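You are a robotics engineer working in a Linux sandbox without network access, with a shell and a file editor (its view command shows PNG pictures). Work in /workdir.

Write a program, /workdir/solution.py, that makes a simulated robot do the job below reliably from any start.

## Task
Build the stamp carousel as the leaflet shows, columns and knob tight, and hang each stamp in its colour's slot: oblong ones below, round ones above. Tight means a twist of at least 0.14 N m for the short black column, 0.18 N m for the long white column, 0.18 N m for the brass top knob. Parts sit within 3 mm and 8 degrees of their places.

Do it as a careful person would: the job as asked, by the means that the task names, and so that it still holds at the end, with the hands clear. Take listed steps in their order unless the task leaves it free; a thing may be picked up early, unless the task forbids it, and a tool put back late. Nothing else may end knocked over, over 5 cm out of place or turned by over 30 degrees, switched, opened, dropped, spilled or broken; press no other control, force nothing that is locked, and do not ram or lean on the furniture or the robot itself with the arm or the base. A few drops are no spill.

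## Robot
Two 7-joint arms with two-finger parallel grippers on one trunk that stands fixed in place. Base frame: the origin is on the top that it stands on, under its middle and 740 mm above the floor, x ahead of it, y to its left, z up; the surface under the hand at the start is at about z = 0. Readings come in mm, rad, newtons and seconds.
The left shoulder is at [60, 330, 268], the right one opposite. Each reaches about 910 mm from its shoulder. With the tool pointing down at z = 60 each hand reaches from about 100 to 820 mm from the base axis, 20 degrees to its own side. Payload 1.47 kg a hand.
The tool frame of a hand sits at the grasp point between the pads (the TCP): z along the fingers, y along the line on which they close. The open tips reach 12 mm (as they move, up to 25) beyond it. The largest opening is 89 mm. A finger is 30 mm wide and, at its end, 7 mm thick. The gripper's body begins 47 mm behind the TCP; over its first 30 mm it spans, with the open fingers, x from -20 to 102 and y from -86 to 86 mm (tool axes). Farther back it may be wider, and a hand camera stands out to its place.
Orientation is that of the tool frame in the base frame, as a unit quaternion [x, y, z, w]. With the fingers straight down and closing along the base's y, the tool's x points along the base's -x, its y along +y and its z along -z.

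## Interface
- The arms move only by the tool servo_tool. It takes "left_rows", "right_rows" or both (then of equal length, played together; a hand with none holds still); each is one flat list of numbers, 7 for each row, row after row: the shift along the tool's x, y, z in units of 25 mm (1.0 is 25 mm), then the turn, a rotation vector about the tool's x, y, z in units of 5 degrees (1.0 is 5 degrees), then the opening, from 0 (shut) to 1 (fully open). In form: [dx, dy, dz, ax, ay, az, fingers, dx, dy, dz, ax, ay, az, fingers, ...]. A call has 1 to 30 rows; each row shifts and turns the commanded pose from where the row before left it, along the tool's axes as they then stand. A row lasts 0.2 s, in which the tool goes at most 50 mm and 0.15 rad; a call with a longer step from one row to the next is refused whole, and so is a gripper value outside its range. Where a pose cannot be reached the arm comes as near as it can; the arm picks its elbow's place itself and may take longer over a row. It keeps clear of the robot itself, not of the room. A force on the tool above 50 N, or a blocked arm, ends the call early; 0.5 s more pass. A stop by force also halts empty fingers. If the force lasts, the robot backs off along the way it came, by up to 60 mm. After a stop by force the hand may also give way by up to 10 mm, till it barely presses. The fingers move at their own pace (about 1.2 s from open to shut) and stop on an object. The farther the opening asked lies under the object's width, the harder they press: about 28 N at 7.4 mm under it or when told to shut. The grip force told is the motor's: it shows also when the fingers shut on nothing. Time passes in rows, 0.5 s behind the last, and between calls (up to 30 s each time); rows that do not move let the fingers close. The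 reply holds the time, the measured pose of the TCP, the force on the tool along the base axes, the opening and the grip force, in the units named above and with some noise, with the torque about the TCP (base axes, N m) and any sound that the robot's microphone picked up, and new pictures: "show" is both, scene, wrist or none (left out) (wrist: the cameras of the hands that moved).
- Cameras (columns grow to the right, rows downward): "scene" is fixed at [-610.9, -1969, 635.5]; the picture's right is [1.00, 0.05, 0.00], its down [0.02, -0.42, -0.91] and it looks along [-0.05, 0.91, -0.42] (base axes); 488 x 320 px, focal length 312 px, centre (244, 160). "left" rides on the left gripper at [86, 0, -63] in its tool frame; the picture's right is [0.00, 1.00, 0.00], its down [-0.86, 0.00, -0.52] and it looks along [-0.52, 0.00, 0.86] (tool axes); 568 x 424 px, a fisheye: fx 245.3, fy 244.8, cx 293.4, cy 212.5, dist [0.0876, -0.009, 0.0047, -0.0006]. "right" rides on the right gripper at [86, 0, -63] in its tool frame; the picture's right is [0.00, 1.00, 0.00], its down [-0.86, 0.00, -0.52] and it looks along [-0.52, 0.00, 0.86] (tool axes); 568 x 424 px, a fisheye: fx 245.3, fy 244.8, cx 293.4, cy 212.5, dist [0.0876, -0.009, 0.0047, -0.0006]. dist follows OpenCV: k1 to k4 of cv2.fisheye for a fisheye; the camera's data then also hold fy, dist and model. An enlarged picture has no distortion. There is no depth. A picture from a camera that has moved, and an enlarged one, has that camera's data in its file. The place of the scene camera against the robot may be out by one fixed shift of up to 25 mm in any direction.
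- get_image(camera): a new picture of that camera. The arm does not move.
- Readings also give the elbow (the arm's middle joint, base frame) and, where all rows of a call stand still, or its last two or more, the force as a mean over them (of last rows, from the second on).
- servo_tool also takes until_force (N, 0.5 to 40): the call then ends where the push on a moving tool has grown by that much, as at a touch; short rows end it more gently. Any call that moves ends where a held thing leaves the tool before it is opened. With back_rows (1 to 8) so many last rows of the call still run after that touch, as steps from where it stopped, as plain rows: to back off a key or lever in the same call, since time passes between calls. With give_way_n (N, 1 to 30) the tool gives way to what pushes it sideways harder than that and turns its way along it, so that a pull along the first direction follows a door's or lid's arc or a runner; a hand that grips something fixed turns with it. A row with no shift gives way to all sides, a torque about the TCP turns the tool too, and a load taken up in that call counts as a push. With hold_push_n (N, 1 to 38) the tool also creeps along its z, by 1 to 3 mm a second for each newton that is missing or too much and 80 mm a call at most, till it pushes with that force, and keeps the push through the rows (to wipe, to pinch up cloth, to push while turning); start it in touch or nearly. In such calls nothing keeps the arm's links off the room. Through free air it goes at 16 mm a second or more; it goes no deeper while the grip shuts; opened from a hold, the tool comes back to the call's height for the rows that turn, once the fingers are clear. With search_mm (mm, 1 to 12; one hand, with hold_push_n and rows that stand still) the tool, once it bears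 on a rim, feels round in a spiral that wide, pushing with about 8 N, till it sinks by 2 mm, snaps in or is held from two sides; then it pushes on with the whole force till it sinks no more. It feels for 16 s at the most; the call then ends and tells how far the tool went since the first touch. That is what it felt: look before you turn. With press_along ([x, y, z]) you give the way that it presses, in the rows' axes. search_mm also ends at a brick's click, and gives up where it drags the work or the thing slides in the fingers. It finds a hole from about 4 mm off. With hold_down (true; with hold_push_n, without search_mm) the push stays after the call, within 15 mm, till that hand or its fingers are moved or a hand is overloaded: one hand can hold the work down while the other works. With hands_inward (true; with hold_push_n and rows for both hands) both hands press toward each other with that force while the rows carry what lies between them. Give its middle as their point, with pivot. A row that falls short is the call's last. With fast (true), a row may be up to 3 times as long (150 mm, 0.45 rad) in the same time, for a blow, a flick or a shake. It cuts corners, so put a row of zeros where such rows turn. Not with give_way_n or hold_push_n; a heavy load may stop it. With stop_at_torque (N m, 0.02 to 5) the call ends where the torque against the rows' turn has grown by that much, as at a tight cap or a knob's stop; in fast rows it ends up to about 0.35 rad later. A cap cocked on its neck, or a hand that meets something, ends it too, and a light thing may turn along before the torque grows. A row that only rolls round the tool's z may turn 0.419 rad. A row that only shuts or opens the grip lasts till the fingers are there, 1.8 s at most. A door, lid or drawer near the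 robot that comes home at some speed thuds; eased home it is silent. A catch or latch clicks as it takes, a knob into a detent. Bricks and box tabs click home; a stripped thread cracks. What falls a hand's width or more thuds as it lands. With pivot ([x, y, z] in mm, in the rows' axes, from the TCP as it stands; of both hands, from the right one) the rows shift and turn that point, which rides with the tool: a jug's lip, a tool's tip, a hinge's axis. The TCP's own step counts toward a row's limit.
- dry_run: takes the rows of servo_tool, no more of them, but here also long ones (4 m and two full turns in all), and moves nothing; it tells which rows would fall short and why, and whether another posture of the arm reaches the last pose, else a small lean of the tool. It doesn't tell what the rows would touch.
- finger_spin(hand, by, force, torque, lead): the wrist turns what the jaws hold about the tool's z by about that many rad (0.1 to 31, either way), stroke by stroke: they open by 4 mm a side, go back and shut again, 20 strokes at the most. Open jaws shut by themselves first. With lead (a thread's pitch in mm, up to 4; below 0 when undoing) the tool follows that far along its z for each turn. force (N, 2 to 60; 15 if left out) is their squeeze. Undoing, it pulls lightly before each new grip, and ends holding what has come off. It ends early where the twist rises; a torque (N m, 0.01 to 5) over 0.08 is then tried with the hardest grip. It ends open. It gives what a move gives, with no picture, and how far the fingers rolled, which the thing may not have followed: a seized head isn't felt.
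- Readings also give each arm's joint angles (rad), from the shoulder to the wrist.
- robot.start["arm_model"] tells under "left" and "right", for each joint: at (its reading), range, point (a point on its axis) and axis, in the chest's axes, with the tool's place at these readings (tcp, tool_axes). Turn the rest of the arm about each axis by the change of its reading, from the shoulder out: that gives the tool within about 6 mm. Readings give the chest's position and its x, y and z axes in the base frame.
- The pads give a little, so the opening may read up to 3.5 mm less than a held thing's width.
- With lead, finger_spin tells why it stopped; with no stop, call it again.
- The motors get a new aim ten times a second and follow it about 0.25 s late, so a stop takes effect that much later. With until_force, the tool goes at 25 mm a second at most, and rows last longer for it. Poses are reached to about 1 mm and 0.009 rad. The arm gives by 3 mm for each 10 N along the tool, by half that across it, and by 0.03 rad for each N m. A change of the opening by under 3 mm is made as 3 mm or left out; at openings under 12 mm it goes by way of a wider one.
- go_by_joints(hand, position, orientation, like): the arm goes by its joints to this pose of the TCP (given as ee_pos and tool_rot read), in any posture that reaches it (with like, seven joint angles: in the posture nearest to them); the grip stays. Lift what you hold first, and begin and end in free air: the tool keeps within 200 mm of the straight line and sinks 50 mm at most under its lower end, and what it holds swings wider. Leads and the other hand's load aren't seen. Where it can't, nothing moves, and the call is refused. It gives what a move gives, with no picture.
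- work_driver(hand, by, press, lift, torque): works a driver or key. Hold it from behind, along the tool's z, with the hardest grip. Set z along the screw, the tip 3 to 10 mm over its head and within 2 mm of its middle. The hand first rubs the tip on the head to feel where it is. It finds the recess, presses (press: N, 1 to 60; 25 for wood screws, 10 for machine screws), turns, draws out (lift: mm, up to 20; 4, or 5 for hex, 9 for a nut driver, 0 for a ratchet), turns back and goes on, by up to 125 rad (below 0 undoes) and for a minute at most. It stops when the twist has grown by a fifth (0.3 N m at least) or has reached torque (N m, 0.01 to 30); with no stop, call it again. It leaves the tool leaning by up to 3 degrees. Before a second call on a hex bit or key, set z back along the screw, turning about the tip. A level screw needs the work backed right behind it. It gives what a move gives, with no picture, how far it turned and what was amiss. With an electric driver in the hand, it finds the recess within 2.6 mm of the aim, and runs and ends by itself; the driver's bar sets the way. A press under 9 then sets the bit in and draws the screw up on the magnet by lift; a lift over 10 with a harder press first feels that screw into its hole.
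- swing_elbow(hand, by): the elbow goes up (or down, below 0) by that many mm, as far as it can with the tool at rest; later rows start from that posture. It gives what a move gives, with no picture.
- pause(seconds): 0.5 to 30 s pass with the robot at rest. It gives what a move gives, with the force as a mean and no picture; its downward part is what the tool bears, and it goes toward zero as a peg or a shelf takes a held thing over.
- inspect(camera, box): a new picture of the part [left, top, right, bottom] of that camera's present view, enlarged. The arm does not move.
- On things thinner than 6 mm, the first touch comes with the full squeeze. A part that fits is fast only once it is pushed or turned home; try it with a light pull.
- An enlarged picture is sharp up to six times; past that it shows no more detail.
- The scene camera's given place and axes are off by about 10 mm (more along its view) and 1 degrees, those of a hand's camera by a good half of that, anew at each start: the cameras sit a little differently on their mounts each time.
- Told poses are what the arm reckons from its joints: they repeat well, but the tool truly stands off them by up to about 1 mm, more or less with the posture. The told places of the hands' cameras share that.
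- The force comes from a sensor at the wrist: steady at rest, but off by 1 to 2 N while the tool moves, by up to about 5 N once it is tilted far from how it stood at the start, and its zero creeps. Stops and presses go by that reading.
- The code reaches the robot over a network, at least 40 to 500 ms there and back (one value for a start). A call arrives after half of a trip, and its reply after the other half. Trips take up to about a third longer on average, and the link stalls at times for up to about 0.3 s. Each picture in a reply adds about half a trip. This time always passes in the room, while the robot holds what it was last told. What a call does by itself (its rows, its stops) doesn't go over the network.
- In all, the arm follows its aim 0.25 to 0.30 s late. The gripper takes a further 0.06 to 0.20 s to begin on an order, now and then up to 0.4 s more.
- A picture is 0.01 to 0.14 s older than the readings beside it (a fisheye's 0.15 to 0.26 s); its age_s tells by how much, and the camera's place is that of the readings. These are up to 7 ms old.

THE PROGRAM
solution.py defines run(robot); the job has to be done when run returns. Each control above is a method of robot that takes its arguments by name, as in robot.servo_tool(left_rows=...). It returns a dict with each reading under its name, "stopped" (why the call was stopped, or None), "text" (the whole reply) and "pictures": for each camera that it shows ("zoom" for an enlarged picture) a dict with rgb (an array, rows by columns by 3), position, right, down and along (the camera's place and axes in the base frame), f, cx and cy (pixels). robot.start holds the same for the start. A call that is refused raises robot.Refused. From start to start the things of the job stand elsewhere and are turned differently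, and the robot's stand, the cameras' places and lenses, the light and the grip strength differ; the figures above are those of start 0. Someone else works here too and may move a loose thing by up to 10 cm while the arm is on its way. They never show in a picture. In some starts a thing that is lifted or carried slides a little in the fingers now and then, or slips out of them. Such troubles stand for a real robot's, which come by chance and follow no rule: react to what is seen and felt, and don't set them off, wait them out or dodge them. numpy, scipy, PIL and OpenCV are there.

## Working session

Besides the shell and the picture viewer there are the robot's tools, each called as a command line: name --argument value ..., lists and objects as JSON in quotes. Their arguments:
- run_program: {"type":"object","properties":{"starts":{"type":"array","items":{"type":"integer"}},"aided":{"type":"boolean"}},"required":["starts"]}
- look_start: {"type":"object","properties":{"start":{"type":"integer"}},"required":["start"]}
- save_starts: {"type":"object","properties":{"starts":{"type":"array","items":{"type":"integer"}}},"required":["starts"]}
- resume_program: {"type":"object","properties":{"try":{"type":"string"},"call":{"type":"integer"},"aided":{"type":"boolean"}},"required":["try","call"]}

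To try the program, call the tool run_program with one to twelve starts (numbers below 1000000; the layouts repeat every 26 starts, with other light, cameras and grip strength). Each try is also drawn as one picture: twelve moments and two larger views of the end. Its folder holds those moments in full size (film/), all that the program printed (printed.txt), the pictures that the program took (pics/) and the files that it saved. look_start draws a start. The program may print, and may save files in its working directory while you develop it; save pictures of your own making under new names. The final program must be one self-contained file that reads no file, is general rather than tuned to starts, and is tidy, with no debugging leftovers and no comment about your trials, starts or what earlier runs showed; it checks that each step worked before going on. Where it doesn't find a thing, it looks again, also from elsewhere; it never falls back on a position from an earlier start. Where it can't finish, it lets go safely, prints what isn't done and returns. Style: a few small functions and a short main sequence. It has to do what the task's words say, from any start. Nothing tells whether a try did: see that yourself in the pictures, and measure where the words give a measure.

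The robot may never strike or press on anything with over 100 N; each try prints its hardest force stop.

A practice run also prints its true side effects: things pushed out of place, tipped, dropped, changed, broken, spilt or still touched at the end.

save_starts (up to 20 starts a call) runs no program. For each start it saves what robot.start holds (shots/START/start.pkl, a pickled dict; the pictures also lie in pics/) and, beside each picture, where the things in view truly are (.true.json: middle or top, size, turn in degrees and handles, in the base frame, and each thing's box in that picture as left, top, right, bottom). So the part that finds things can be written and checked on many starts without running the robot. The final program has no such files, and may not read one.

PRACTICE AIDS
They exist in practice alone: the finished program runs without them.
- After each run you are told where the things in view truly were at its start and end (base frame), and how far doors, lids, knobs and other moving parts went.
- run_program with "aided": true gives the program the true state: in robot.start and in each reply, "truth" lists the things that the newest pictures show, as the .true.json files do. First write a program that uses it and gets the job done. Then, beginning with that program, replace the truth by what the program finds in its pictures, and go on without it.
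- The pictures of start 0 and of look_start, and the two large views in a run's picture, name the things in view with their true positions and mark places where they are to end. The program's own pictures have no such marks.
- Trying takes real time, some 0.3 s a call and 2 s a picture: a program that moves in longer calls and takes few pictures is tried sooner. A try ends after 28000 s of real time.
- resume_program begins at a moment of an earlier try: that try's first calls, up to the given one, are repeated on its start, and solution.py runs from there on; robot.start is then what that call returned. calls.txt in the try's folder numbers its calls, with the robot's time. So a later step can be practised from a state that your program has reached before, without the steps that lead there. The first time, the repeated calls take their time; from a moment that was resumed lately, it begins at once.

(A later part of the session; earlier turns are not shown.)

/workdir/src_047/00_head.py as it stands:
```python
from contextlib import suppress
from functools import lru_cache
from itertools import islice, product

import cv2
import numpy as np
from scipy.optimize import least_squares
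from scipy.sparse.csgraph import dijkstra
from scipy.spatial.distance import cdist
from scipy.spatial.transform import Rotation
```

```bash
cd /workdir && ls && wc -l src/*.py && cat bx.py && cat drop3.py
```

```text
ba.py
body.py
bx.py
bx.sh
cam.py
devlog.py
drop.py
drop2.py
drop3.py
e.py
e1.py
e2.py
e3.py
e4.py
e421.py
e_arm.py
ed.py
exp_base.py
final_070.py
final_077.py
found
kin.py
lg.sh
lib.py
lib0.py
lib1.py
m2.py
meas.py
mk.sh
mkfound.py
mock.py
montage.py
off.py
p1.py
pics
room0.py
runs
shots
show.py
skew.py
solution.py
src
src_047
src_054
src_056
src_064
src_070
src_075
st.sh
start0
t1.py
t10.py
t100.py
t101.py
t102.py
t103.py
t104.py
t105.py
t106.py
t107.py
t108.py
t109.py
t11.py
t110.py
t111.py
t112.py
t12.py
t13.py
t14.py
t15.py
t16.py
t17.py
t18.py
t19.py
t2.py
t20.py
t21.py
t22.py
t23.py
t24.py
t25.py
t26.py
t27.py
t28.py
t29.py
t3.py
t30.py
t31.py
t32.py
t33.py
t34.py
t35.py
t36.py
t37.py
t38.py
t39.py
t3b.py
t4.py
t40.py
t41.py
t42.py
t43.py
t44.py
t45.py
t46.py
t47.py
t48.py
t49.py
t5.py
t50.py
t51.py
t52.py
t53.py
t54.py
t55.py
t56.py
t57.py
t58.py
t59.py
t6.py
t60.py
t61.py
t62.py
t63.py
t64.py
t65.py
t66.py
t67.py
t68.py
t69.py
t7.py
t70.py
t71.py
t72.py
t73.py
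t74.py
t75.py
t76.py
t77.py
t78.py
t79.py
t8.py
t80.py
t81.py
t82.py
t83.py
t84.py
t85.py
t86.py
t87.py
t88.py
t89.py
t9.py
t90.py
t91.py
t92.py
t93.py
t94.py
t95.py
t96.py
t97.py
t98.py
t99.py
t_kin.py
topview.py
v
v1.png
vis0.py
    18 src/00_head.py
   149 src/10_geometry.py
   162 src/15_things.py
   104 src/20_arm.py
   259 src/25_vision.py
   259 src/30_hand.py
    91 src/40_cell.py
   518 src/50_find.py
   296 src/60_plan.py
   262 src/70_steps.py
    89 src/80_main.py
  2207 total
import sys,glob,pickle,json
# usage: bx.py [stop=NAME] [run=RUN call=N] [multi=RUN:N,RUN:N] [exp=FILE] [final=1]
o=dict(a.split('=') for a in sys.argv[1:])
src=''.join(open(f).read() for f in sorted(glob.glob('src/*.py')))
if 'final' in o: open('solution.py','w').write(src); sys.exit()
if 'run' in o: o['multi']=o['run']+':'+o['call']
S={}
for item in o['multi'].split(',') if 'multi' in o else ():
    run,n=item.split(':'); d=sorted(glob.glob('runs/'+run))[-1]; state=pickle.load(open(d+'/states.pkl','rb'))[int(n)]
    rec=[r[2] for r in pickle.load(open(d+'/rec.pkl','rb')) if not isinstance(r[2],str)]
    start=json.loads(json.dumps({k:rec[0][k] for k in('arm_model','chest position')},default=lambda a:a.tolist()))
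    r=next(r for r in rec[int(n)::-1] if 'left_ee_pos' in r); S[(r['t'],*map(float,r['left_ee_pos']),*map(float,r['right_ee_pos']))]=state,start
open('solution.py','w').write(src+open('devlog.py').read()+f'STOP={o.get("stop")!r}\nSTATES={S!r}\nOPT={o!r}\n'+open('body.py').read()+(open(o['exp']).read() if 'exp' in o else ''))

# ======== experiment: the knob is let go over the table again and again
_rng=np.random.default_rng(int(_time.time()*1000)%100000)
def _truth(name):
    for n,a,r in ROBOT.rec[::-1]:
        t=isinstance(r,dict) and r.get('truth'); t=t['things'] if isinstance(t,dict) else t or []
        for q in t:
            if name in q['name']: return q
crowds=lambda cell,thing:False
def seat(cell,hand,posture,above):
    t=hand.load; hand.other.park(); posture,tool=next(ways_down(cell,hand)); hand.travel(posture,tool+CARRY*Z); hand.look()
    _b.print('[%d] HELD tilt %.0f;'%(ROBOT.n,_truth('knob')['tilt']),end=' '); ROBOT.note('DROP')
    hand.slide((hand.aim+_rng.uniform(0,50)*Z).nudged([0,0,0],[*_rng.uniform(-.5,.5,1),_rng.choice([-.7,.7]),0])); t.sought=9
    hand.grip(hand.width+6); hand.grip(0)
_locate=locate
def locate(cell,thing):
    _locate(cell,thing); _b.print('lies tilt %.0f;'%_truth('knob')['tilt'],end=' ')
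def build(cell):
    k=cell.things[13]; k.support,k.seat=cell.base,Pose(192*Z)
    for _ in range(int(OPT['times'])):
        k.sought=0; see_to(cell,k)
        if k.sought<9: _b.print('GAVE UP'); break
    raise SystemExit
```

```bash
cd /workdir && cat src/00_head.py src/10_geometry.py src/15_things.py
```

```text
"""Builds the stamp carousel and hangs its stamps.

The hands' cameras find the things by their colours and outlines. The things are then fitted one by one, in the
leaflet's order. Each step is planned from what is known at that moment and checked by sight or by touch; a step that
does not work out raises Trouble and is planned anew.
"""
from contextlib import suppress
from functools import lru_cache
from itertools import chain, combinations, groupby, islice, product

import cv2
import numpy as np
from scipy.optimize import least_squares
from scipy.sparse.csgraph import dijkstra
from scipy.spatial.distance import cdist
from scipy.spatial.transform import Rotation


# ---------------------------------------------------------------- geometry

X, Y, Z = np.eye(3)
RANDOM = np.random.default_rng(0)


class Trouble(Exception):
    """A step did not work out and has to be planned anew."""


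class NoWay(Trouble):
    """An arm cannot get to a posture."""


def turn(axis, angle):
    x, y, z = axis
    k = np.array([[0, -z, y], [z, 0, -x], [-y, x, 0]])
    return np.eye(3) + np.sin(angle) * k + (1 - np.cos(angle)) * k @ k


def rotvec(matrix):
    return Rotation.from_matrix(matrix).as_rotvec()


def from_rotvec(vector):
    return Rotation.from_rotvec(vector).as_matrix()


def unit(v):
    return v / (np.linalg.norm(v, axis=-1, keepdims=True) + 1e-12)


def heading(angle):
    return np.array([np.cos(angle), np.sin(angle), 0.0])


def circle(count):
    return np.array([heading(2 * np.pi * k / count) for k in range(count)])


def bearing(v):
    return np.arctan2(v[1], v[0])


def wrap(angle, period=2 * np.pi):
    return (angle + period / 2) % period - period / 2


def frame(z, x):
    """Axes with the given z, and an x as near as can be to the given one."""
    y = unit(np.cross(z, x))
    return np.stack([np.cross(y, unit(z)), y, unit(z)], 1)


def down(yaw):
    """Tool axes with the fingers straight down and the camera toward yaw."""
    return frame(-Z, heading(yaw))


class Pose:
    def __init__(self, p=(0, 0, 0), R=np.eye(3)):
        self.p, self.R = np.array(p, float), R

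    def __matmul__(self, other):
        if isinstance(other, Pose):
            return Pose(self.p + self.R @ other.p, self.R @ other.R)
        return np.asarray(other) @ self.R.T + self.p

    def __add__(self, shift):
        return Pose(self.p + shift, self.R)

    def __sub__(self, shift):
        return Pose(self.p - shift, self.R)

    def inverse(self):
        return Pose(-self.R.T @ self.p, self.R.T)

    def nudged(self, shift, spin=(0, 0, 0)):
        """Shifted along and turned about its own axes."""
        return self @ Pose(shift, from_rotvec(spin))

    @property
    def yaw(self):
        return bearing(self.R[:, 0])

    @property
    def axis(self):
        return self.R[:, 2]


def upright(position, yaw=0.0):
    return Pose(position, turn(Z, yaw))


def turned_about(pose, point, angle):
    """The pose after a turn about the vertical through the point."""
    return upright(point, angle) @ (pose - point)


def apart(a, b):
    """The distance between two points as seen from above."""
    return np.hypot(*(a - b)[:2])


def alike(a, b):
    return np.linalg.norm(a.p - b.p) < 30 and np.linalg.norm(rotvec(a.R.T @ b.R)) < 0.6


class Solids:
    """Boxes and cylinders, each given as (pose, half sizes); a cylinder has two: radius and half length."""

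    def __init__(self, items):
        self.p = np.array([pose.p for pose, _ in items])[:, None]
        self.R = np.array([pose.R for pose, _ in items])
        self.half = np.array([[h[0], h[-2] if len(h) == 3 else 1e6, h[-1]] for _, h in items])[:, None]
        self.round = np.array([len(h) == 2 for _, h in items])[:, None]

    def gap(self, balls):
        """The distance of each ball (x, y, z, radius) from the nearest solid."""
        local = np.abs((balls[:, :3] - self.p) @ self.R)
        local[..., 0] = np.where(self.round, np.hypot(local[..., 0], local[..., 1]), local[..., 0])
        out = local - self.half
        distance = np.linalg.norm(np.maximum(out, 0), axis=2) + np.minimum(out.max(2), 0)
        return distance.min(0) - balls[:, 3]

    def hide(self, points, eye):
        """For each solid and point, whether the solid stands between the point and the eye."""
        start, way = (eye - self.p) @ self.R, (points - eye) @ self.R + 1e-9
        middle, spread = -start / way, self.half / np.abs(way)
        first, last = (middle - spread).max(2), (middle + spread).min(2)
        square = (way[..., :2] ** 2).sum(2)
        middle = -(start[..., :2] * way[..., :2]).sum(2) / square
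        spread = middle ** 2 + (self.half[..., 0] ** 2 - (start[..., :2] ** 2).sum(2)) / square
        spread = np.where(self.round, np.sqrt(np.maximum(spread, 0)), np.inf)
        return np.minimum(np.minimum(last, middle + spread), 0.997) > np.maximum(np.maximum(first, middle - spread), 0)


def ball_gap(a, b):
    return (cdist(a[:, :3], b[:, :3]) - a[:, 3:] - b[:, 3]).min()


def ball_row(a, b, radius, count):
    return np.c_[np.linspace(a, b, count), np.full(count, radius)]


def placed(pose, balls):
    return np.c_[pose @ balls[:, :3], balls[:, 3]]


# ---------------------------------------------------------------- the things of the job

LOWER_COLOURS = 'red', 'orange', 'yellow', 'green', 'teal', 'blue', 'purple', 'black'
UPPER_COLOURS = 'red', 'white', 'green', 'yellow', 'blue', 'black'
LYING = frame(X, Z)


class Part:
    """A convex piece of a thing, in the thing's frame."""

    def __init__(self, colour, corners, is_round=True):
        self.colour, self.corners = colour, corners
        low, high = corners.min(0), corners.max(0)
        self.middle, half = (low + high) / 2, (high - low) / 2
        self.half = half[::2] if is_round else half
        spread = corners[np.linspace(0, len(corners) - 1, 19).astype(int)] - self.middle
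        self.probes = self.middle + np.vstack([0.75 * spread, 0.35 * spread[::4]])


def turned(colour, *profile, at=0):
    """A part of round section, from its (radius, height) pairs."""
    ring = circle(48 if profile[0][0] > 40 else 24)
    return Part(colour, at + np.vstack([radius * ring + height * Z for radius, height in profile]))


class Kind:
    """A thing's shape, standing on its origin with z up, and how it is gripped."""

    def __init__(self, parts, main, tips, width, marks=(), details=(), labels=(), sides=(), rests=(Pose(),), turns=1):
        self.parts, self.main = parts, parts[main]
        self.marks, self.details, self.labels = list(marks), list(details), list(labels)
        self.faint = self.main.colour == 'white' and main > 0  # then it is told by the colour of its foot
        self.cues = [self.main, *self.marks[:1], *parts[:self.faint]]
        self.telling = {0, main, -1} | {k for k, part in enumerate(parts) if part.colour == 'steel'}
        self.tips, self.width = tips, width  # from above: the fingertips' height and what they close on
        self.sides = sides  # the heights at which it can be taken from the side
        self.rests, self.turns = rests, turns  # how it may lie on the table, the usual way first
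        self.height = max(part.corners[:, 2].max() for part in parts)
        self.radius = max(np.hypot(*part.corners[:, :2].T).max() for part in parts)
        self.is_plate = self.radius > 50
        self.balls = np.vstack([covering(part) for part in parts])

    def lowest(self, pose):
        return min((pose @ part.corners)[:, 2].min() for part in self.parts)

    def stays(self, pose):
        """Whether it keeps that pose on the table when it is let go."""
        return any(abs(pose.axis[2] - rest.axis[2]) < 0.07 and abs(pose.p[2] - rest.p[2]) < 3 for rest in self.rests)

    def rests_as_usual(self, pose):
        return abs(pose.axis[2] - self.rests[0].axis[2]) < 0.3


def covering(part):
    """Balls that fill out a part, for keeping it clear of things while it is carried."""
    half = part.half
    if len(half) == 3:
        return np.array([[x, y, part.middle[2], half[2]] for x in (-4, 4) for y in np.linspace(-14, 14, 4)])
    if half[0] > 40:
        return np.array([[*(r * heading(a) + part.middle), 4] for r in (half[0] - 4, 0.6 * half[0])
                         for a in np.linspace(0, 2 * np.pi, 32, endpoint=False)])
    radius = min(half)
    if half[0] > 1.2 * radius:
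        return np.array([[*((half[0] - radius) * heading(a) + part.middle), radius] for a in np.arange(6) * np.pi / 3])
    end = (half[1] - radius) * Z
    return ball_row(part.middle - end, part.middle + end, radius, int(end[2] / radius * 1.5) + 2)


def column_kind(colour, length):
    parts = [turned(colour, (12.7, 0), (12.7, length)), turned('steel', (3.6, length), (3.6, length + 24))]
    rims = [turned(colour, (12.6, -0.2), (12.6, -0.1)), turned('black', (4, -0.2), (4, -0.1))]
    return Kind(parts, 0, length - 24, 26, details=rims, sides=[14, 21, 6, 0, *range(30, length, 8)],
                rests=[Pose(12.6 * Z, LYING), Pose()])


def disc_kind(radius, colours):
    slots = {colour: 2 * np.pi * k / len(colours) for k, colour in enumerate(colours)}
    dots = [turned(colour, (7.2, 3.1), (7.2, 3.2), at=(radius - 37) * heading(a)) for colour, a in slots.items()]
    notch = np.array([(radius - x, y, 3.1) for x in (3, 22) for y in (-6.2, 6.2)])
    kind = Kind([turned('grey', (radius, 0), (radius, 3)), turned('grey', (15.8, 3), (15.8, 15))], 0, 5.5, 31,
                marks=dots, details=[Part('not grey', notch @ turn(Z, a).T) for a in slots.values()], turns=48)
    kind.slots, kind.hook = slots, radius - 18  # where a stamp hangs
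    return kind


def cuboid(colour, *spans):
    return Part(colour, np.array(list(product(*spans)), float), is_round=False)


def stamp_kind(colour, oblong):
    """The label of an oblong stamp faces its x."""
    labels = [cuboid('paper', (9.6, 9.9), (-21, 21), (2, 15.4))] if oblong else []
    if oblong:
        block = cuboid('wood or paper', (-9.5, 9.5), (-20.7, 20.7), (2.3, 15.8))
        lying = [Pose(10 * Z, LYING), Pose(23.5 * Z, turn(Y, 0.23) @ frame(X, Y))]
    else:
        block, lying = turned('wood', (13.5, 0), (13.5, 15)), [Pose(13.5 * Z, turn(Y, 0.05) @ LYING)]
    head = turned(colour, (5, 40), (8.5, 42), (10.3, 45), (11, 50), (11, 56), (10, 60), (7.5, 63.3), (3.5, 65))
    return Kind([block, turned(colour, (4.3, 15), (4.3, 40)), head], 2, 44, 22, labels=labels, sides=(10, 4, 16),
                rests=[Pose(), *lying], turns=24 if oblong else 1)


BASE = Kind([turned('black', (75, 0), (75, 9)), turned('black', (16, 12), (16, 24)),
             turned('steel', (4, 24), (4, 33))], 0, 14.5, 32)
KNOB = Kind([turned('yellow', (12, 0), (12, 10)), turned('yellow', (12, 10), (15.6, 11.3), (15.6, 25), (11.2, 29.8))],
            1, 11, 32, sides=(-6,), rests=[Pose(), Pose(16 * Z, LYING), Pose(29.8 * Z, turn(Y, np.pi))])


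class Thing:
    def __init__(self, name, kind, support=None, seat=Pose(), twist=0.0, keyed=False):
        self.name, self.kind = name, kind
        self.support, self.seat = support, seat  # what it belongs on, and its pose in that thing's frame
        self.twist, self.keyed = twist, keyed  # the twist that it must hold, and whether it must face a given way
        self.hangs = seat.p[2] < 0
        self.pose, self.last_seen = None, None  # the pose is None while it is lost or held
        self.seated, self.tight = support is None, not twist
        self.sought = 0  # how often it has been looked for in vain
        self.not_at = []  # spots at which a close look did not show it
        self.play = 0  # the extra room that the fingers leave it, after having bumped into something
        self.label = 0.0  # how sure it is that an oblong stamp's label is where its pose says

    @property
    def place(self):
        return self.support.pose @ self.seat

    @property
    def mounted(self):
        """Whether it is at its place on the carousel, well seated or not."""
        return (bool(self.support and self.support.pose) and np.linalg.norm(self.pose.p - self.place.p) < 25
                and self.pose.axis[2] > 0.9)

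    @property
    def askew(self):
        """Whether it has been turned from its support's slots by about as much as the task allows, or more."""
        return self.keyed and abs(wrap(self.pose.yaw - self.support.pose.yaw, np.pi / 4)) > np.radians(7.2)

    def faces_right(self, pose):
        return not self.keyed or abs(wrap(pose.yaw - self.place.yaw)) < np.radians(5.5 if self.hangs else 3)

    def rests_on(self, other):
        return self is other or bool(self.support and self.support.rests_on(other))

    def solids(self, pose=None, parts=None):
        return [((pose or self.pose) @ Pose(part.middle), part.half) for part in parts or self.kind.parts]


def stamps_for(disc, oblong):
    return [Thing(f'{colour} {"oblong" if oblong else "round"} stamp', stamp_kind(colour, oblong), disc,
                  upright(disc.kind.hook * heading(angle) - 40 * Z, angle), keyed=oblong)
            for colour, angle in disc.kind.slots.items()]


def job_list(base):
    """The things to be fitted, in the leaflet's order. The discs are put on ahead by what tightening drags them."""
    short = Thing('short black column', column_kind('black', 62), base, Pose(24 * Z), twist=0.14)
    large = Thing('large disc', disc_kind(91.5, LOWER_COLOURS), base, upright(86 * Z, np.radians(-89.5)), keyed=True)
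    long = Thing('long white column', column_kind('white', 74), large, Pose(16 * Z), twist=0.18)
    small = Thing('small disc', disc_kind(66.5, UPPER_COLOURS), large, upright(90 * Z, np.radians(6.5)), keyed=True)
    knob = Thing('brass knob', KNOB, small, Pose(16 * Z), twist=0.18)
    return [short, large, long, *stamps_for(large, True), small, knob, *stamps_for(small, False)]
```

```bash
cd /workdir && cat src/40_cell.py src/50_find.py | head -330
```

```text
# ---------------------------------------------------------------- the workplace

NEAR, FAR = np.array([[-360, -572], [428, 592]])  # the table's corners, from where the base is put out
MAST = [(Pose([-45, 0, 400], turn(Y, -0.1)), (30, 400)), (Pose([0, 0, 30]), (52, 32))]
LEAFLET_LEAN = turn(Y, 0.35)


def furniture(middle, leaflet):
    """The table, the walls behind and to its left, the cabinet to its right and the leaflet's stand, as solids.
    As long as the leaflet has not been found, a wider stretch is kept free for it."""
    foot, width = (middle + 200 * X, 290) if leaflet is None else (leaflet, 213)
    return [(Pose(middle + [0, 0, -515]), (2000, 2000, 500)),
            (Pose(middle + [FAR[0] + 500, 0, 0]), (500, 2000, 2000)),
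            (Pose(middle + [0, FAR[1] + 493, 0]), (2000, 500, 2000)),
            (Pose(middle + [490, NEAR[1] - 515, 0]), (500, 500, 2000)),
            (Pose(foot, LEAFLET_LEAN).nudged([37, 0, 142]), (40, width, 142))]


class Cell:
    """The robot, and what it knows of the things round it."""

    def __init__(self, robot):
        self.robot, self.reply = robot, robot.start
        self.hands = [Hand(self, 'left'), Hand(self, 'right')]
        self.middle, self.leaflet = None, None  # of the table, and of the leaflet's lower edge
        self.base = Thing('base', BASE)
        self.things = [self.base, *job_list(self.base)]
        self.shaken = False  # whether the carousel may have been moved
        self.doubted = False  # whether the last glance at it suggested so
        self.wound = 0.0  # how its uppermost disc was turned when the last part had been fitted
        self.kept_clear = []  # solids in which nothing is to be put down for now
        self.verdicts = {}  # what has been worked out about holds since the robot last moved

    def call(self, control, **arguments):
        """The robot's reply, or None if it refuses."""
        try:
            reply = getattr(self.robot, control)(**arguments)
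        except self.robot.Refused:
            return None
        if 'left_ee_pos' in reply:
            self.reply, self.verdicts = reply, {}
        return reply

    def fixed(self, *without):
        items = [] if self.middle is None else furniture(self.middle, self.leaflet)
        items += MAST + [(Pose(hand.arm.shoulder * [1, 1, 0]), (65, 12)) for hand in self.hands]
        return items + [item for thing in self.things if thing.pose and thing not in without for item in thing.solids()]

    def solids(self, *without):
        """What the arms have to keep clear of."""
        return Solids(self.fixed(*without))

    def screens(self, *without):
        """What may block a camera's view."""
        return Solids(self.fixed(*without) + [item for hand in self.hands if hand.load not in (None, *without)
                                              for item in hand.load.solids(hand.pose @ hand.hold)])

    def has_room(self, thing, pose):
        return self.solids().gap(placed(pose, thing.kind.balls)).min() > -10

    def on_table(self, points):
        if self.middle is None:
            return (np.abs(points[:, :2] - [250, 0]) < 350).all(1)
        spots = (points - self.middle)[:, :2]
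        return ((spots > NEAR + 8) & (spots < FAR - 8)).all(1)

    def nearest_hands(self, point):
        return sorted(self.hands, key=lambda hand: apart(hand.arm.shoulder, point))

    def carrier(self):
        return next((hand for hand in self.hands if hand.load), None)

    def lost(self):
        return [thing for thing in self.things if not thing.pose and all(hand.load is not thing for hand in self.hands)]

    def loose(self):
        return [thing for thing in self.things if thing.pose and not thing.seated]

    def carousel(self):
        return [thing for thing in self.things if thing.seated or thing.pose and thing.mounted]

    def plates(self):
        return [thing for thing in self.carousel() if thing.kind.is_plate]

    def move_carousel(self, part, pose, whole=True):
        """Takes a part's new pose: what rests on a disc follows that disc, and the rest may shift along."""
        change, shift = pose @ part.pose.inverse(), (pose.p - part.pose.p) * whole
        for thing in self.carousel():
            thing.pose = change @ thing.pose if part.keyed and thing.rests_on(part) else thing.pose + shift


# ---------------------------------------------------------------- finding things

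SURE, LIKELY, SEEN = 0.5, 0.35, 0.3  # shares of a thing's outline that the pictures bear out
SLOT_PLAY = 2.4  # how far short of its slot's end a stamp may hang
# How far a pose may be out, in mm along and rad round three axes.
ROUGHLY = np.array([20, 20, 12, 0, 0, 0])
ON_TABLE = np.array([6, 6, 0, 0, 0, 0.3])
ANYHOW = np.array([6, 6, 6, 0.2, 0.2, 0.2])
IN_HAND = np.array([2, 0.15, 2, 0.005, 0.075, 0.04])
IN_SLOT = np.array([4, 1.5, 0.5, 0, 0, 0.2])
ON_STUD = np.array([2, 2, 0, 0, 0, 0.08])
ON_THREAD = np.array([0.7, 0.7, 3, 0.01, 0.01, 0])
MOUNT_SPREAD = np.array([6, 6, 8, 0.012, 0.012, 0.012])


def base_in(cell, view):
    """The base's pose in a view of an uncorrected camera, with the quality of that find."""
    best, screens = (0, None), cell.screens(cell.base)
    for _, guess in guesses(view, BASE, BASE.main, Pose(), screens):
        pose, quality = fit([view], cell.base, guess, screens, ROUGHLY, reaches=(14, 10, 6, 3))
        around = view.project(pose @ (90 * circle(24)))
        quality *= (view.has(around, 'table') & view.framed(around)).mean()
        best = best_of([best, (quality, pose)])
    return best


def find_base(cell):
    """Folds the arms up, which is safe in an unknown room, and rolls the hands till one of them sees the base."""
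    senses = [np.sign(hand.q[6]) for hand in cell.hands]
    for roll, (hand, sense) in product((2.5, 1.25, 0, -1.25, -2.5), zip(cell.hands, senses)):
        facing = bearing(hand.pose.p - hand.arm.shoulder)
        if hand.side > 0:
            facing = max(facing, 0.1)  # keeps the elbow off the left wall
        hand.travel(hand.arm.folded(facing, sense * roll, lean=0.7))
        quality, pose = base_in(cell, hand.look())
        if quality > 0.4:
            cell.middle = pose.p * [1, 1, 0]
            cell.base.pose = Pose(cell.middle)
            return
    raise Trouble('the base is nowhere to be seen')


def choose_rest(cell, hand):
    """The folded posture that is swung clear of the carousel and of the other arm without passing a narrow spot."""
    postures = [hand.arm.folded(hand.side * angle) for angle in np.linspace(-0.5, 0.6, 12)]
    room = [min(35, hand.gap(q, cell.solids(), hand_balls(60), hand.other.berth())) for q in postures]
    roomy = np.flatnonzero(np.array(room) == max(room))
    choices = postures[roomy[0]:next(k + 1 for k in roomy if k + 1 not in roomy)]
    above_base = ball_row(cell.middle + 100 * Z, cell.middle + 520 * Z, 0, 9)
    hand.rest = max(reversed(choices), key=lambda q: min(175, ball_gap(hand.arm.links(q), above_base)))


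def tour(cell, hand, stops):
    """Takes a picture at each stop, from the first of its poses that can be reached."""
    views = []
    for poses in stops:
        for pose in poses:
            q = hand.reach([pose], cell.solids(), hand.end_balls(), 25)
            if q is not None and cell.on_table(pose.p[None]):
                with suppress(NoWay):
                    hand.travel(q, pose)
                    views.append(hand.look())
                    break
    return views


def overview(hand, shift=0.0):
    """Stops from which a hand sees its side of the table, looking this way and that along an arc."""
    foot, arc = hand.arm.shoulder * [1, 1, 0], [(1.3, -1), (0.35, -1), (-0.45, -1), (-0.95, 1), (-0.25, 1), (0.7, 1)]
    return [[Pose(foot + radius * heading(hand.side * (angle + shift)) + 300 * Z,
                  down(hand.side * (angle + shift + way * np.pi / 2))) for radius in (360, 300, 240)]
            for angle, way in arc]


def round_about(hand, point, heights):
    """Stops from which a hand sees a point from all sides."""
    away = bearing(point - hand.arm.shoulder)
    return [[Pose(point * [1, 1, 0] + shift * heading(away) + (height + abs(shift) / 3) * Z,
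                  down(away + hand.side * (k + 0.5 - len(heights) / 2) * 2 * np.pi / len(heights)))
             for shift in (0, 50, -50, 110, -110, -200)] for k, height in enumerate(heights)]


def round_carousel(cell):
    """Stops from which a hand sees the carousel from the side, past its fingers, and the table under it."""
    return [[Pose(cell.base.pose.p + radius * heading(angle) + height * Z, down(angle + aside))
             for radius, height in ((220, 115), (170, 115), (170, 170)) for aside in (0.9, -0.9, 0)]
            for angle in np.radians(range(30, 360, 60))]


def calibrate(cell, hand, views):
    """Corrects a hand's camera by where it sees the base from many sides; returns the base's place by this arm."""
    screens, state = cell.screens(cell.base), np.zeros(8)
    finds = [(view, *base_in(cell, view)) for view in views]
    finds = [(view, pose) for view, quality, pose in finds if quality > 0.3 and apart(pose.p, cell.base.pose.p) < 45]
    if len(finds) < 3:
        raise Trouble(f'the {hand.name} camera does not see the base')

    def misses(x):
        hand.mount = x[:6] * MOUNT_SPREAD
        pose = cell.base.pose + [*x[6:], 0]
        return np.concatenate([trace.merit * trace.misses(pose) for trace in traces] + [0.5 * x[:6]])

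    for reach in (3, 2, 1.5):
        traces = [Trace(view, cell.base, pose, screens, reach) for view, pose in finds]
        state = least_squares(misses, state, loss='cauchy', f_scale=0.2 * reach, diff_step=1e-4).x
        misses(state)
        finds = [(view, cell.base.pose + [*state[6:], 0]) for view, _ in finds]
    return finds[0][1]


def find_leaflet(cell, views):
    """The middle of the leaflet's lower edge: where its rim has white paper inside and something else outside."""
    rim = np.array([(0, y, 0) for y in range(-200, 201, 50)] + list(product([0], (-210, 210), range(20, 150, 25))))
    inward = np.where(rim[:, 2:] > 0, -np.sign(rim[:, 1:2]) * Y, Z)
    feet, scores = cell.middle + np.mgrid[170:260:3, -200:201:3, 0:1].reshape(3, -1).T, 0
    for view, side in product(views, (1, -1)):
        pixels = view.project(feet[:, None] + (rim + 6 * side * inward) @ LEAFLET_LEAN.T)
        scores = scores + side * (view.has(pixels, 'white') & view.framed(pixels)).sum(1)
    return feet[np.argmax(scores)] if scores.max() > 30 else None


def showing(views, thing, pose, screens):
    """The views that show a thing in that pose, the nearest first."""
    probes = pose @ np.vstack([part.probes for part in thing.kind.parts])
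    views = [view for view in views if view.shows(probes, screens).mean() > 0.55]
    return sorted(views, key=lambda view: np.linalg.norm(view.eye - pose.p))[:4]


def colour_score(views, thing, pose, screens=None):
    """How well the views bear out a thing's colours. On the table, white has to end at a white thing's outline."""
    body, scores = thing.kind.parts[0], [likeness(view, thing.kind, pose.p, pose.R, screens) for view in views]
    for k, view in enumerate(views if body.colour == 'white' and pose.p[2] < 50 else ()):
        _, pixels, normals = view.outline(pose @ body.corners)
        around = pixels + 5 * normals
        scores[k] *= min(1, 1.2 - (view.has(around, 'grey') & view.framed(around)).mean())
    return np.mean(scores or 0)


def settle(views, thing, guess, screens, level=True):
    """Refines a guess at a thing at rest; returns how well the views bear it out, and the pose."""
    views, freedom = showing(views, thing, guess, screens), (ON_TABLE, np.eye(3)) if level else (ANYHOW, guess.R)
    if len(views) < (1 if level else 2):
        return 0, guess
    pose, quality = fit(views, thing, guess, screens, *freedom, reaches=(9, 5, 3, 1.5))
    return quality * colour_score(views, thing, pose, screens), pose + max(0, -thing.kind.lowest(pose)) * Z


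def spun(thing, pose, angle, level):
    """The pose after a turn about the middle of the main part; unless it is level, a lying thing keeps its slope."""
    about, middle = Z if level or abs(pose.axis[2]) > 0.9 else frame(pose.axis, Z)[:, 0], pose @ thing.kind.main.middle
    return Pose(middle, turn(about, angle)) @ (pose - middle)


def best_of(finds):
    return max(finds, key=lambda find: find[0])


def polished(views, thing, finds, screens, level=True):
    """The finds, with those that come of turning the lying ones end for end and of nudging a doubtful best one."""
    finds = finds + [settle(views, thing, spun(thing, pose, np.pi, level), screens, level)
                     for rating, pose in finds if rating > 0.25 and pose.axis[2] < 0.9]
    if finds and 0.2 < best_of(finds)[0] < 0.62:
        pose = best_of(finds)[1]
        nearby = [pose + 7 * way for way in circle(6)] + [spun(thing, pose, angle, level) for angle in (0.3, -0.3)]
        nearby += [] if level else [pose.nudged(shift * Z) for shift in (-20, 20)]
        finds += [settle(views, thing, guess, screens, level) for guess in nearby]
    return finds


def candidates(views, thing, rest, screens):
    """The likeliest poses of a thing that rests that way, each with its rating."""
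    seeds = sorted([(np.linalg.norm(view.eye - pose.p) / 2000 - score, pose)
                    for view, cue in product(views, thing.kind.cues)
                    for score, pose in guesses(view, thing.kind, cue, rest, screens)], key=lambda seed: seed[0])
    distinct = []
    for _, pose in seeds:
        if not any(apart(other.p, pose.p) < 12 and other.axis @ pose.axis > 0.9 for other in distinct):
            distinct.append(pose)
    scores, finds = [colour_score(showing(views, thing, pose, screens), thing, pose) for pose in distinct[:60]], []
    for k in np.argsort(scores)[::-1][:12]:
        if scores[k] > 0.45 and (len(finds) < 4 or max(rating for rating, _ in finds) < SURE):
            finds.append(settle(views, thing, distinct[k], screens))
    return polished(views, thing, finds, screens)


def on_plates(cell, views, kind, screens):
    """Guesses, by its edges, at a thing that has landed flat on a plate of the carousel or on its rim."""
    grid, middle = np.mgrid[-120:121:5, -120:121:5, 0:1].reshape(3, -1).T, kind.height / 2 * Z
    for plate, rest in product(cell.plates(), kind.rests):
        spots = plate.pose @ (grid + plate.kind.parts[1].corners[0] * Z + (rest @ middle) * Z)
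        spots = spots[(np.linalg.norm(grid, axis=1) < plate.kind.radius + 25)]
        spots, axes = spots[screens.gap(np.c_[spots, np.full(len(spots), 5)]) > 0], headings(kind, rest)
        origins = spots[:, None] - axes @ middle
        scores = sum(standing_out(view, kind, origins, axes) for view in views)
        for _ in range(3):
            spot, way = np.unravel_index(scores.argmax(), scores.shape)
            yield Pose(origins[spot, way], axes[way])
            scores[np.linalg.norm(spots - spots[spot], axis=1) < 12] = 0


def spots_for(views, part, around, screens):
    """The free points in the space round a spot that the views best agree to have the colour of that part."""
    points = around * [1, 1, 0] + np.mgrid[-140:141:5, -140:141:5, 5:226:5].reshape(3, -1).T
    colour = 'wood' if 'wood' in part.colour else part.colour
    hits = np.array([view.has(view.project(points), colour) for view in views])
    points, hits = points[hits.sum(0) > 1], hits[:, hits.sum(0) > 1]
    votes = sum(view.shows(points, screens) * (2 * hit - 1) for view, hit in zip(views, hits))
    points = points[np.argsort(-votes)[:2000]]
    return points[screens.gap(np.c_[points, np.full(len(points), min(part.half) - 3)]) > 0][:50]


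def aslant(views, kind, part, middles, screens):
    """A guess at a thing in any attitude, bred from poses that have that part near one of the middles."""
    axes = np.tile(np.eye(3), (len(middles), 1, 1))
    for shift, spin in (2, 9), (2, 0.7), (2, 0.3), (1, 0.12):
        middles, axes = np.repeat(middles, 30, 0), np.repeat(axes, 30, 0)
        middles, axes = RANDOM.normal(middles, shift), from_rotvec(RANDOM.normal(0, spin, middles.shape)) @ axes
        origins = middles - axes @ part.middle
        centres = (origins[:, None] + kind.balls[:, :3] @ np.swapaxes(axes, 1, 2)).reshape(-1, 3)
        room = np.minimum(screens.gap(np.c_[centres, 0 * centres[:, 0]]), centres[:, 2])
        room = (room.reshape(len(axes), -1) - kind.balls[:, 3]).min(1)
        scores = np.mean([likeness(view, kind, origins, axes, screens, 3) + standing_out(view, kind, origins, axes) / 4
                          for view in views], 0)
        best = np.argsort(0.01 * (np.abs(room) - 3).clip(0) - scores)[:50]
        middles, axes = middles[best], axes[best]
    return Pose(origins[best[0]], axes[0])


def by_dots(views, disc, around, screens):
    """Guesses at a disc in any attitude, the best first, each from three of its coloured dots."""
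    spots = [(dot.middle, spots_for(views, dot, around, screens)) for dot in disc.kind.marks]
    poses = []
    for three in combinations([(middle, near[:6].mean(0)) for middle, near in spots if len(near)], 3):
        own, seen = np.swapaxes(three, 0, 1)
        axes = frame(np.cross(*(seen[1:] - seen[0])), seen[1] - seen[0])
        axes = axes @ frame(np.cross(*(own[1:] - own[0])), own[1] - own[0]).T
        poses.append(Pose(seen.mean(0) - axes @ own.mean(0), axes))
    return sorted(poses, key=lambda pose: -colour_score(views, disc, pose, screens))
```

```bash
cd /workdir && cat src/40_cell.py src/50_find.py | tail -n +331
```

```text
def fallen(cell, views, thing, around, screens):
    """Guesses at a thing that has fallen onto or against something near that spot."""
    kind = thing.kind
    if kind.is_plate:
        return by_dots(views, thing, around, screens)[:3]
    poses = list(on_plates(cell, views, kind, screens)) if around is cell.base.pose.p else []
    for part in (kind.main, kind.parts[0]) if thing.hangs else (kind.main,) if kind is KNOB else ():
        middles = spots_for(views, part, around, screens)
        poses += [aslant(views, kind, part, middles, screens)] if len(middles) else []
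    return poses


def strays(cell, views, thing, screens):
    """The likeliest poses, each with its rating, of a thing that has dropped near the carousel or where it was last."""
    base, last, finds = cell.base.pose.p, thing.last_seen.p, []
    for around in [base, last] if apart(base, last) > 130 else [base]:
        near = [view for view in views if apart(view.eye, around) < 320 and view.eye[2] < 350][-14:]
        poses = fallen(cell, near, thing, around, screens) if len(near) > 2 else []
        found = [settle(near, thing, pose, screens, level) for pose in poses for level in (True, False)]
        finds += polished(near, thing, found, screens, level=False)
    return finds


def read_label(views, thing, screens):
    """Turns an oblong stamp's pose half round if the views show its label on the other side."""
    for view in views if thing.kind.labels else ():
        side = np.sign((view.eye - thing.pose.p) @ thing.pose.R[:, 0])
        face = thing.pose @ np.array([(10 * side, y, z) for y in np.linspace(-13, 13, 9) for z in (5.5, 8, 10.5)])
        pixels = view.project(face)
        size = np.linalg.norm(pixels[12] - pixels[14]) * min(1, np.linalg.norm(pixels[1] - pixels[-2]) / 10)
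        if view.shows(face, screens).all() and abs((view.eye - thing.pose.p) @ thing.pose.R[:, 0]) > 30:
            thing.label += side * (0.55 - view.has(pixels, 'wood in any light').mean()) * np.clip(size - 1, 0, 4)
    if thing.label < 0:
        thing.pose, thing.label = thing.pose @ upright([0, 0, 0], np.pi), -thing.label


def read_hole(view, thing):
    """Turns a standing knob's pose over if the view shows that its hole is at the other end."""
    if thing.kind is KNOB and abs(thing.pose.axis[2]) > 0.9:
        top_up = thing.pose.axis[2] > 0
        spots = thing.pose @ (KNOB.height * top_up * Z + np.vstack([circle(6), 3.5 * circle(10)]))
        inner, outer = (view.rgb[view.index(view.project(points))].sum(-1)
                        for points in (spots, spots[:, None] + 6.5 * circle(8)))
        if (inner < 0.6 * outer.min(1)).any() == top_up:
            thing.pose = thing.pose @ Pose(KNOB.height * Z, turn(Y, np.pi))


def find_label(cell, thing):
    """Looks at an oblong stamp from all sides, to see which of them bears the label."""
    hand = cell.nearest_hands(thing.pose.p)[0]
    hand.other.park()
    read_label(tour(cell, hand, round_about(hand, thing.pose.p, [130] * 4)), thing, cell.screens(thing))
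    thing.label = max(thing.label, 1)


def search(cell, views, lowest):
    """Looks for the lost things in the views, giving each place to the thing that suits it best.
    Returns all finds as (rating, thing, pose), the best first."""
    finds, lost = [], cell.lost()
    for thorough in (False, True):
        screens = cell.screens()
        for thing in cell.lost():
            found = [find for rest in thing.kind.rests[:None if thorough else 1]
                     for find in candidates(views, thing, rest, screens)]
            found += strays(cell, views, thing, screens) if thorough and thing.last_seen else []
            finds += [(rating, thing, pose) for rating, pose in found
                      if sum(apart(pose.p, spot) < 20 for spot in thing.not_at) < 2]
        finds.sort(key=lambda find: -find[0] - 0.1 * find[1].kind.rests_as_usual(find[2]))
        for rating, thing, pose in finds:
            good = rating > (lowest if thorough or thing.kind.is_plate and not thing.last_seen else 0.6)
            if good and not thing.pose and cell.has_room(thing, pose):
                thing.pose, thing.label = pose, 0
    for thing in lost:
        if thing.pose:
            read_label(views, thing, cell.screens(thing))
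    return finds


def survey(cell):
    """Finds the base, corrects both cameras by it and finds the loose things."""
    find_base(cell)
    views, places = [], []
    for hand in cell.hands:
        choose_rest(cell, hand)
    for hand in cell.hands:
        hand.other.park()
        own = tour(cell, hand, overview(hand) + round_about(hand, cell.middle, (60, 170, 60, 170)))
        places.append(calibrate(cell, hand, own))
        views += own
    cell.base.pose, cell.middle = places[0], places[0].p
    cell.hands[1].bias = places[1].p - places[0].p
    cell.leaflet = find_leaflet(cell, views)
    search(cell, views, LIKELY)


def locate(cell, thing):
    """Looks for a lost thing: round where it was last, then round the carousel, then all over the table.
    A doubtful find is looked at from close by."""
    near, shift, views, tried = (thing.last_seen or cell.base.pose).p, RANDOM.uniform(-0.25, 0.25), [], []
    first, second = cell.nearest_hands(near)

    def look_from(hand, stops, lowest):
        hand.other.park()
        views.extend(tour(cell, hand, stops))
        find_on_carousel(cell, views, thing, 0.45)
        review(cell, views)
        finds = [] if thing.pose else search(cell, views, lowest)
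        return [pose.p for rating, other, pose in finds if other is thing and rating > 0.24 and not thing.pose
                and cell.has_room(thing, pose) and all(apart(pose.p, spot) > 30 for spot in tried)]

    for hand, stops in [(first, round_about(first, near, [max(170, near[2] + 130)] * 4)),
                        (first, round_carousel(cell)), (second, round_carousel(cell)),
                        (first, overview(first, shift)), (second, overview(second, shift))]:
        for spot in look_from(hand, stops, SURE)[:1]:
            tried.append(spot)
            closest = cell.nearest_hands(spot)[0]
            look_from(closest, round_about(closest, spot, [spot[2] + 130] * 4), LIKELY)
        if thing.pose:
            return
    if not find_on_carousel(cell, views, thing):
        thing.sought, thing.not_at = thing.sought + 1, []
        raise Trouble(f'the {thing.name} is nowhere to be seen')


def find_carousel(cell):
    """Rises clear of wherever the carousel may now be and measures its base or its discs; returns the views."""
    plates = cell.plates()
    part, cell.shaken = plates[-1], True
    height = max(thing.pose.p[2] + thing.kind.height for thing in cell.carousel()) + 120
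    for hand in cell.hands:
        with suppress(NoWay):
            hand.slide(hand.aim + max(0, height - hand.aim.p[2]) * Z)
    hand = next(hand for hand in cell.nearest_hands(part.pose.p) if not hand.load)
    hand.other.park()
    views = tour(cell, hand, round_about(hand, part.pose.p, [height] * 4))
    screens = cell.screens(*cell.carousel())
    finds = [settle(views, part, part.pose, screens), *candidates(views, part, Pose(part.pose.p * Z), screens)]
    rating, pose = best_of(finds)
    if rating < 0.2:
        if not part.seated:
            lose(part)
        raise Trouble(f'the {part.name} is nowhere to be seen')
    cell.move_carousel(part, pose)
    for disc in plates[1:]:
        pose, quality = fit(views, disc, disc.pose, cell.screens(disc), ON_STUD, reaches=(9, 5, 3, 1.5))
        if quality > SEEN:
            cell.move_carousel(disc, pose, whole=False)
    if not part.faces_right(part.pose) and all(thing.support is not part for thing in cell.carousel()):
        part.seated = False
    cell.shaken = False
    return views


# ---------------------------------------------------------------- checking by sight

def missing(cell, views, thing):
    """Whether the views show the spot where a thing should be, but not its colour."""
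    main, screens = thing.kind.main, cell.screens(thing)
    probes = thing.pose @ main.probes
    hits = np.concatenate([view.has(view.project(probes), main.colour)[view.shows(probes, screens)] for view in views])
    return len(hits) > 15 and hits.mean() < 0.2


def lose(thing):
    thing.pose, thing.last_seen, thing.seated, thing.play = None, thing.pose, False, 0


def has_moved(cell, views, thing):
    """Whether the nearer views speak against a loose thing's pose; three that show its spot have to bear it out."""
    views, screens = [view for view in views if apart(thing.pose.p, view.eye) < 300], cell.screens(thing)
    if len(showing(views, thing, thing.pose, screens)) > 2:
        return settle(views, thing, thing.pose, screens)[0] < SEEN
    return bool(views) and missing(cell, views, thing)


def review(cell, views):
    """Follows up those loose things that the views show to have been moved."""
    gone = [thing for thing in cell.loose() if has_moved(cell, views, thing)]
    for thing in gone:
        lose(thing)
    if gone:
        search(cell, views, SURE)
    for thing in gone:
        if not thing.pose and cell.has_room(thing, thing.last_seen):
            thing.pose = thing.last_seen


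def other_attitudes(thing):
    """The other ways in which a knob that has been lost may rest at its spot; from afar, they look much the same."""
    if thing.kind is not KNOB or not thing.last_seen or thing.mounted:
        return []
    half, floor = KNOB.height / 2 * Z, KNOB.lowest(thing.pose) * Z
    return [Pose((thing.pose @ half - axes @ half) * [1, 1, 0] + floor + rest.p, axes)
            for rest in KNOB.rests for axes in headings(KNOB, rest)[::2]]


def check_target(cell, view, thing, limit):
    """Corrects the pose of the thing about to be taken, and calls the pick off if it is not as it was."""
    before, screens = thing.pose, cell.screens(thing)
    finds = [fit([view], thing, guess, screens, ON_TABLE) for guess in [before, *other_attitudes(thing)]]
    pose, quality = max(finds, key=lambda find: find[1] + 0.06 * (find is finds[0]))
    if quality < SEEN and not showing([view], thing, before, screens):
        thing.pose = pose if quality > 0.2 else before
        return
    thing.pose, thing.label = pose, thing.label if thing.last_seen else min(thing.label, 0.5)
    read_label([view], thing, screens)
    read_hole(view, thing)
    if quality < SEEN:
        thing.pose = before
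        thing.not_at.append(before.p)
        lose(thing)
        search(cell, [view], SURE)
    if quality < SEEN or apart(thing.pose.p, before.p) > limit or (thing.pose.R * before.R).sum(0).min() < 0.95:
        raise Trouble(f'the {thing.name} is not where it was')


def check_hold(cell, view, hand):
    """Corrects the hold; that of a small thing only sideways and round its axis, unless it has plainly shifted."""
    thing, tool, before, screens = hand.load, hand.pose, hand.pose @ hand.hold, cell.screens(hand.load)
    pads, finds = tool.nudged([0, 0, fingertip(hand.width) - 11]), []
    freedom = IN_HAND * [1, 1, 1, 1, 1, abs(hand.hold.axis[2]) > 0.7]
    for slide, swing in product((0, 6), (0, 0.13, -0.13, 0.27, -0.27, 0.4, -0.4)):
        guess = pads.nudged(slide * Z, swing * Y) @ pads.inverse() @ before
        pose, quality = fit([view], thing, guess, screens, freedom, tool.R, (2.5, 1.5, 1.5))
        unseen = Solids(thing.solids(pose)[:1]).hide(pose @ thing.kind.parts[-1].probes, view.eye).mean()
        finds.append((quality * (1 - slide / 75 - 0.3 * abs(swing)) * (1 - 0.4 * unseen), pose))
    quality, pose = best_of(finds)
    if quality > SEEN:
        hold, waist, ends = tool.inverse() @ pose, thing.kind.tips / 2 * Z, np.outer([0, thing.kind.height], Z)
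        across_view = np.cross(pose @ ends - before @ ends, unit(before @ ends - view.eye))
        plain = thing.kind.is_plate or np.linalg.norm(across_view, axis=1).max() > 2.5
        turned = hand.hold @ upright([0, 0, 0], (before.inverse() @ pose).yaw)
        hand.hold = hold if plain else turned + Y * (hold @ waist - turned @ waist)


def check_carousel(cell, view, part):
    """Has the carousel measured anew if it does not seem to be where it was; the hand hides too much of it here."""
    quality = fit([view], part, part.pose, cell.screens(part), ON_STUD, reaches=(1.5,))[1]
    cell.shaken = cell.doubted = quality < LIKELY and not cell.doubted
    if cell.shaken:
        raise Trouble(f'the {part.name} does not seem to be where it was')


def check_stamp(cell, views, stamp):
    """Notes if a stamp that was hung has since dropped out, crept along its slot or been turned."""
    if missing(cell, views, stamp):
        return lose(stamp)
    place, screens = stamp.place, cell.screens(stamp)
    finds = [fit(views, stamp, upright(place.p, place.yaw + yaw), screens, IN_SLOT, place.R)
             for yaw in ((0, 0.3, -0.3, 0.65, -0.65, 1, -1, 1.4, -1.4) if stamp.keyed else (0,))]
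    pose, quality = max(finds, key=lambda find: find[1] + 0.1 * stamp.faces_right(find[0]))
    if quality > SURE:
        stamp.pose, stamp.label = upright([*pose.p[:2], place.p[2]], pose.yaw), 2
        read_label(views, stamp, screens)
        stamp.seated = (place.inverse() @ pose).p[0] < SLOT_PLAY and stamp.faces_right(stamp.pose)


def find_on_carousel(cell, views, thing, lowest=SEEN):
    """Looks for a thing that was let go at its place, and notes whether it sits right. Tells whether it is there."""
    if not (thing.last_seen and thing.support.seated) or apart(thing.last_seen.p, thing.place.p) > 40:
        return False
    place, freedom = thing.place, IN_SLOT if thing.hangs else ON_THREAD if thing.twist else ON_STUD
    spot = [*(thing.last_seen if thing.hangs else place).p[:2], place.p[2]]
    turns = [upright(spot, thing.last_seen.yaw + bearing(way)) for way in circle(72 if thing.kind.is_plate else 1)]
    tries = {turns[0], max(turns, key=lambda pose: colour_score(views, thing, pose))}
    pose, quality = max([fit(views, thing, guess, cell.screens(thing), freedom, place.R) for guess in tries],
                        key=lambda find: find[1])
    if quality < lowest:
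        return False
    if freedom is ON_STUD:
        cell.move_carousel(cell.base, cell.base.pose + (pose.p - place.p))
    off = thing.place.inverse() @ pose
    home = off.p[0] < SLOT_PLAY and (np.abs(off.p) < [4, 4, 3]).all() if thing.hangs else np.linalg.norm(off.p) < 3
    thing.seated = thing.tight and home and thing.faces_right(pose)
    thing.pose = upright(thing.place.p if thing.seated else pose.p, pose.yaw)
    return True
```

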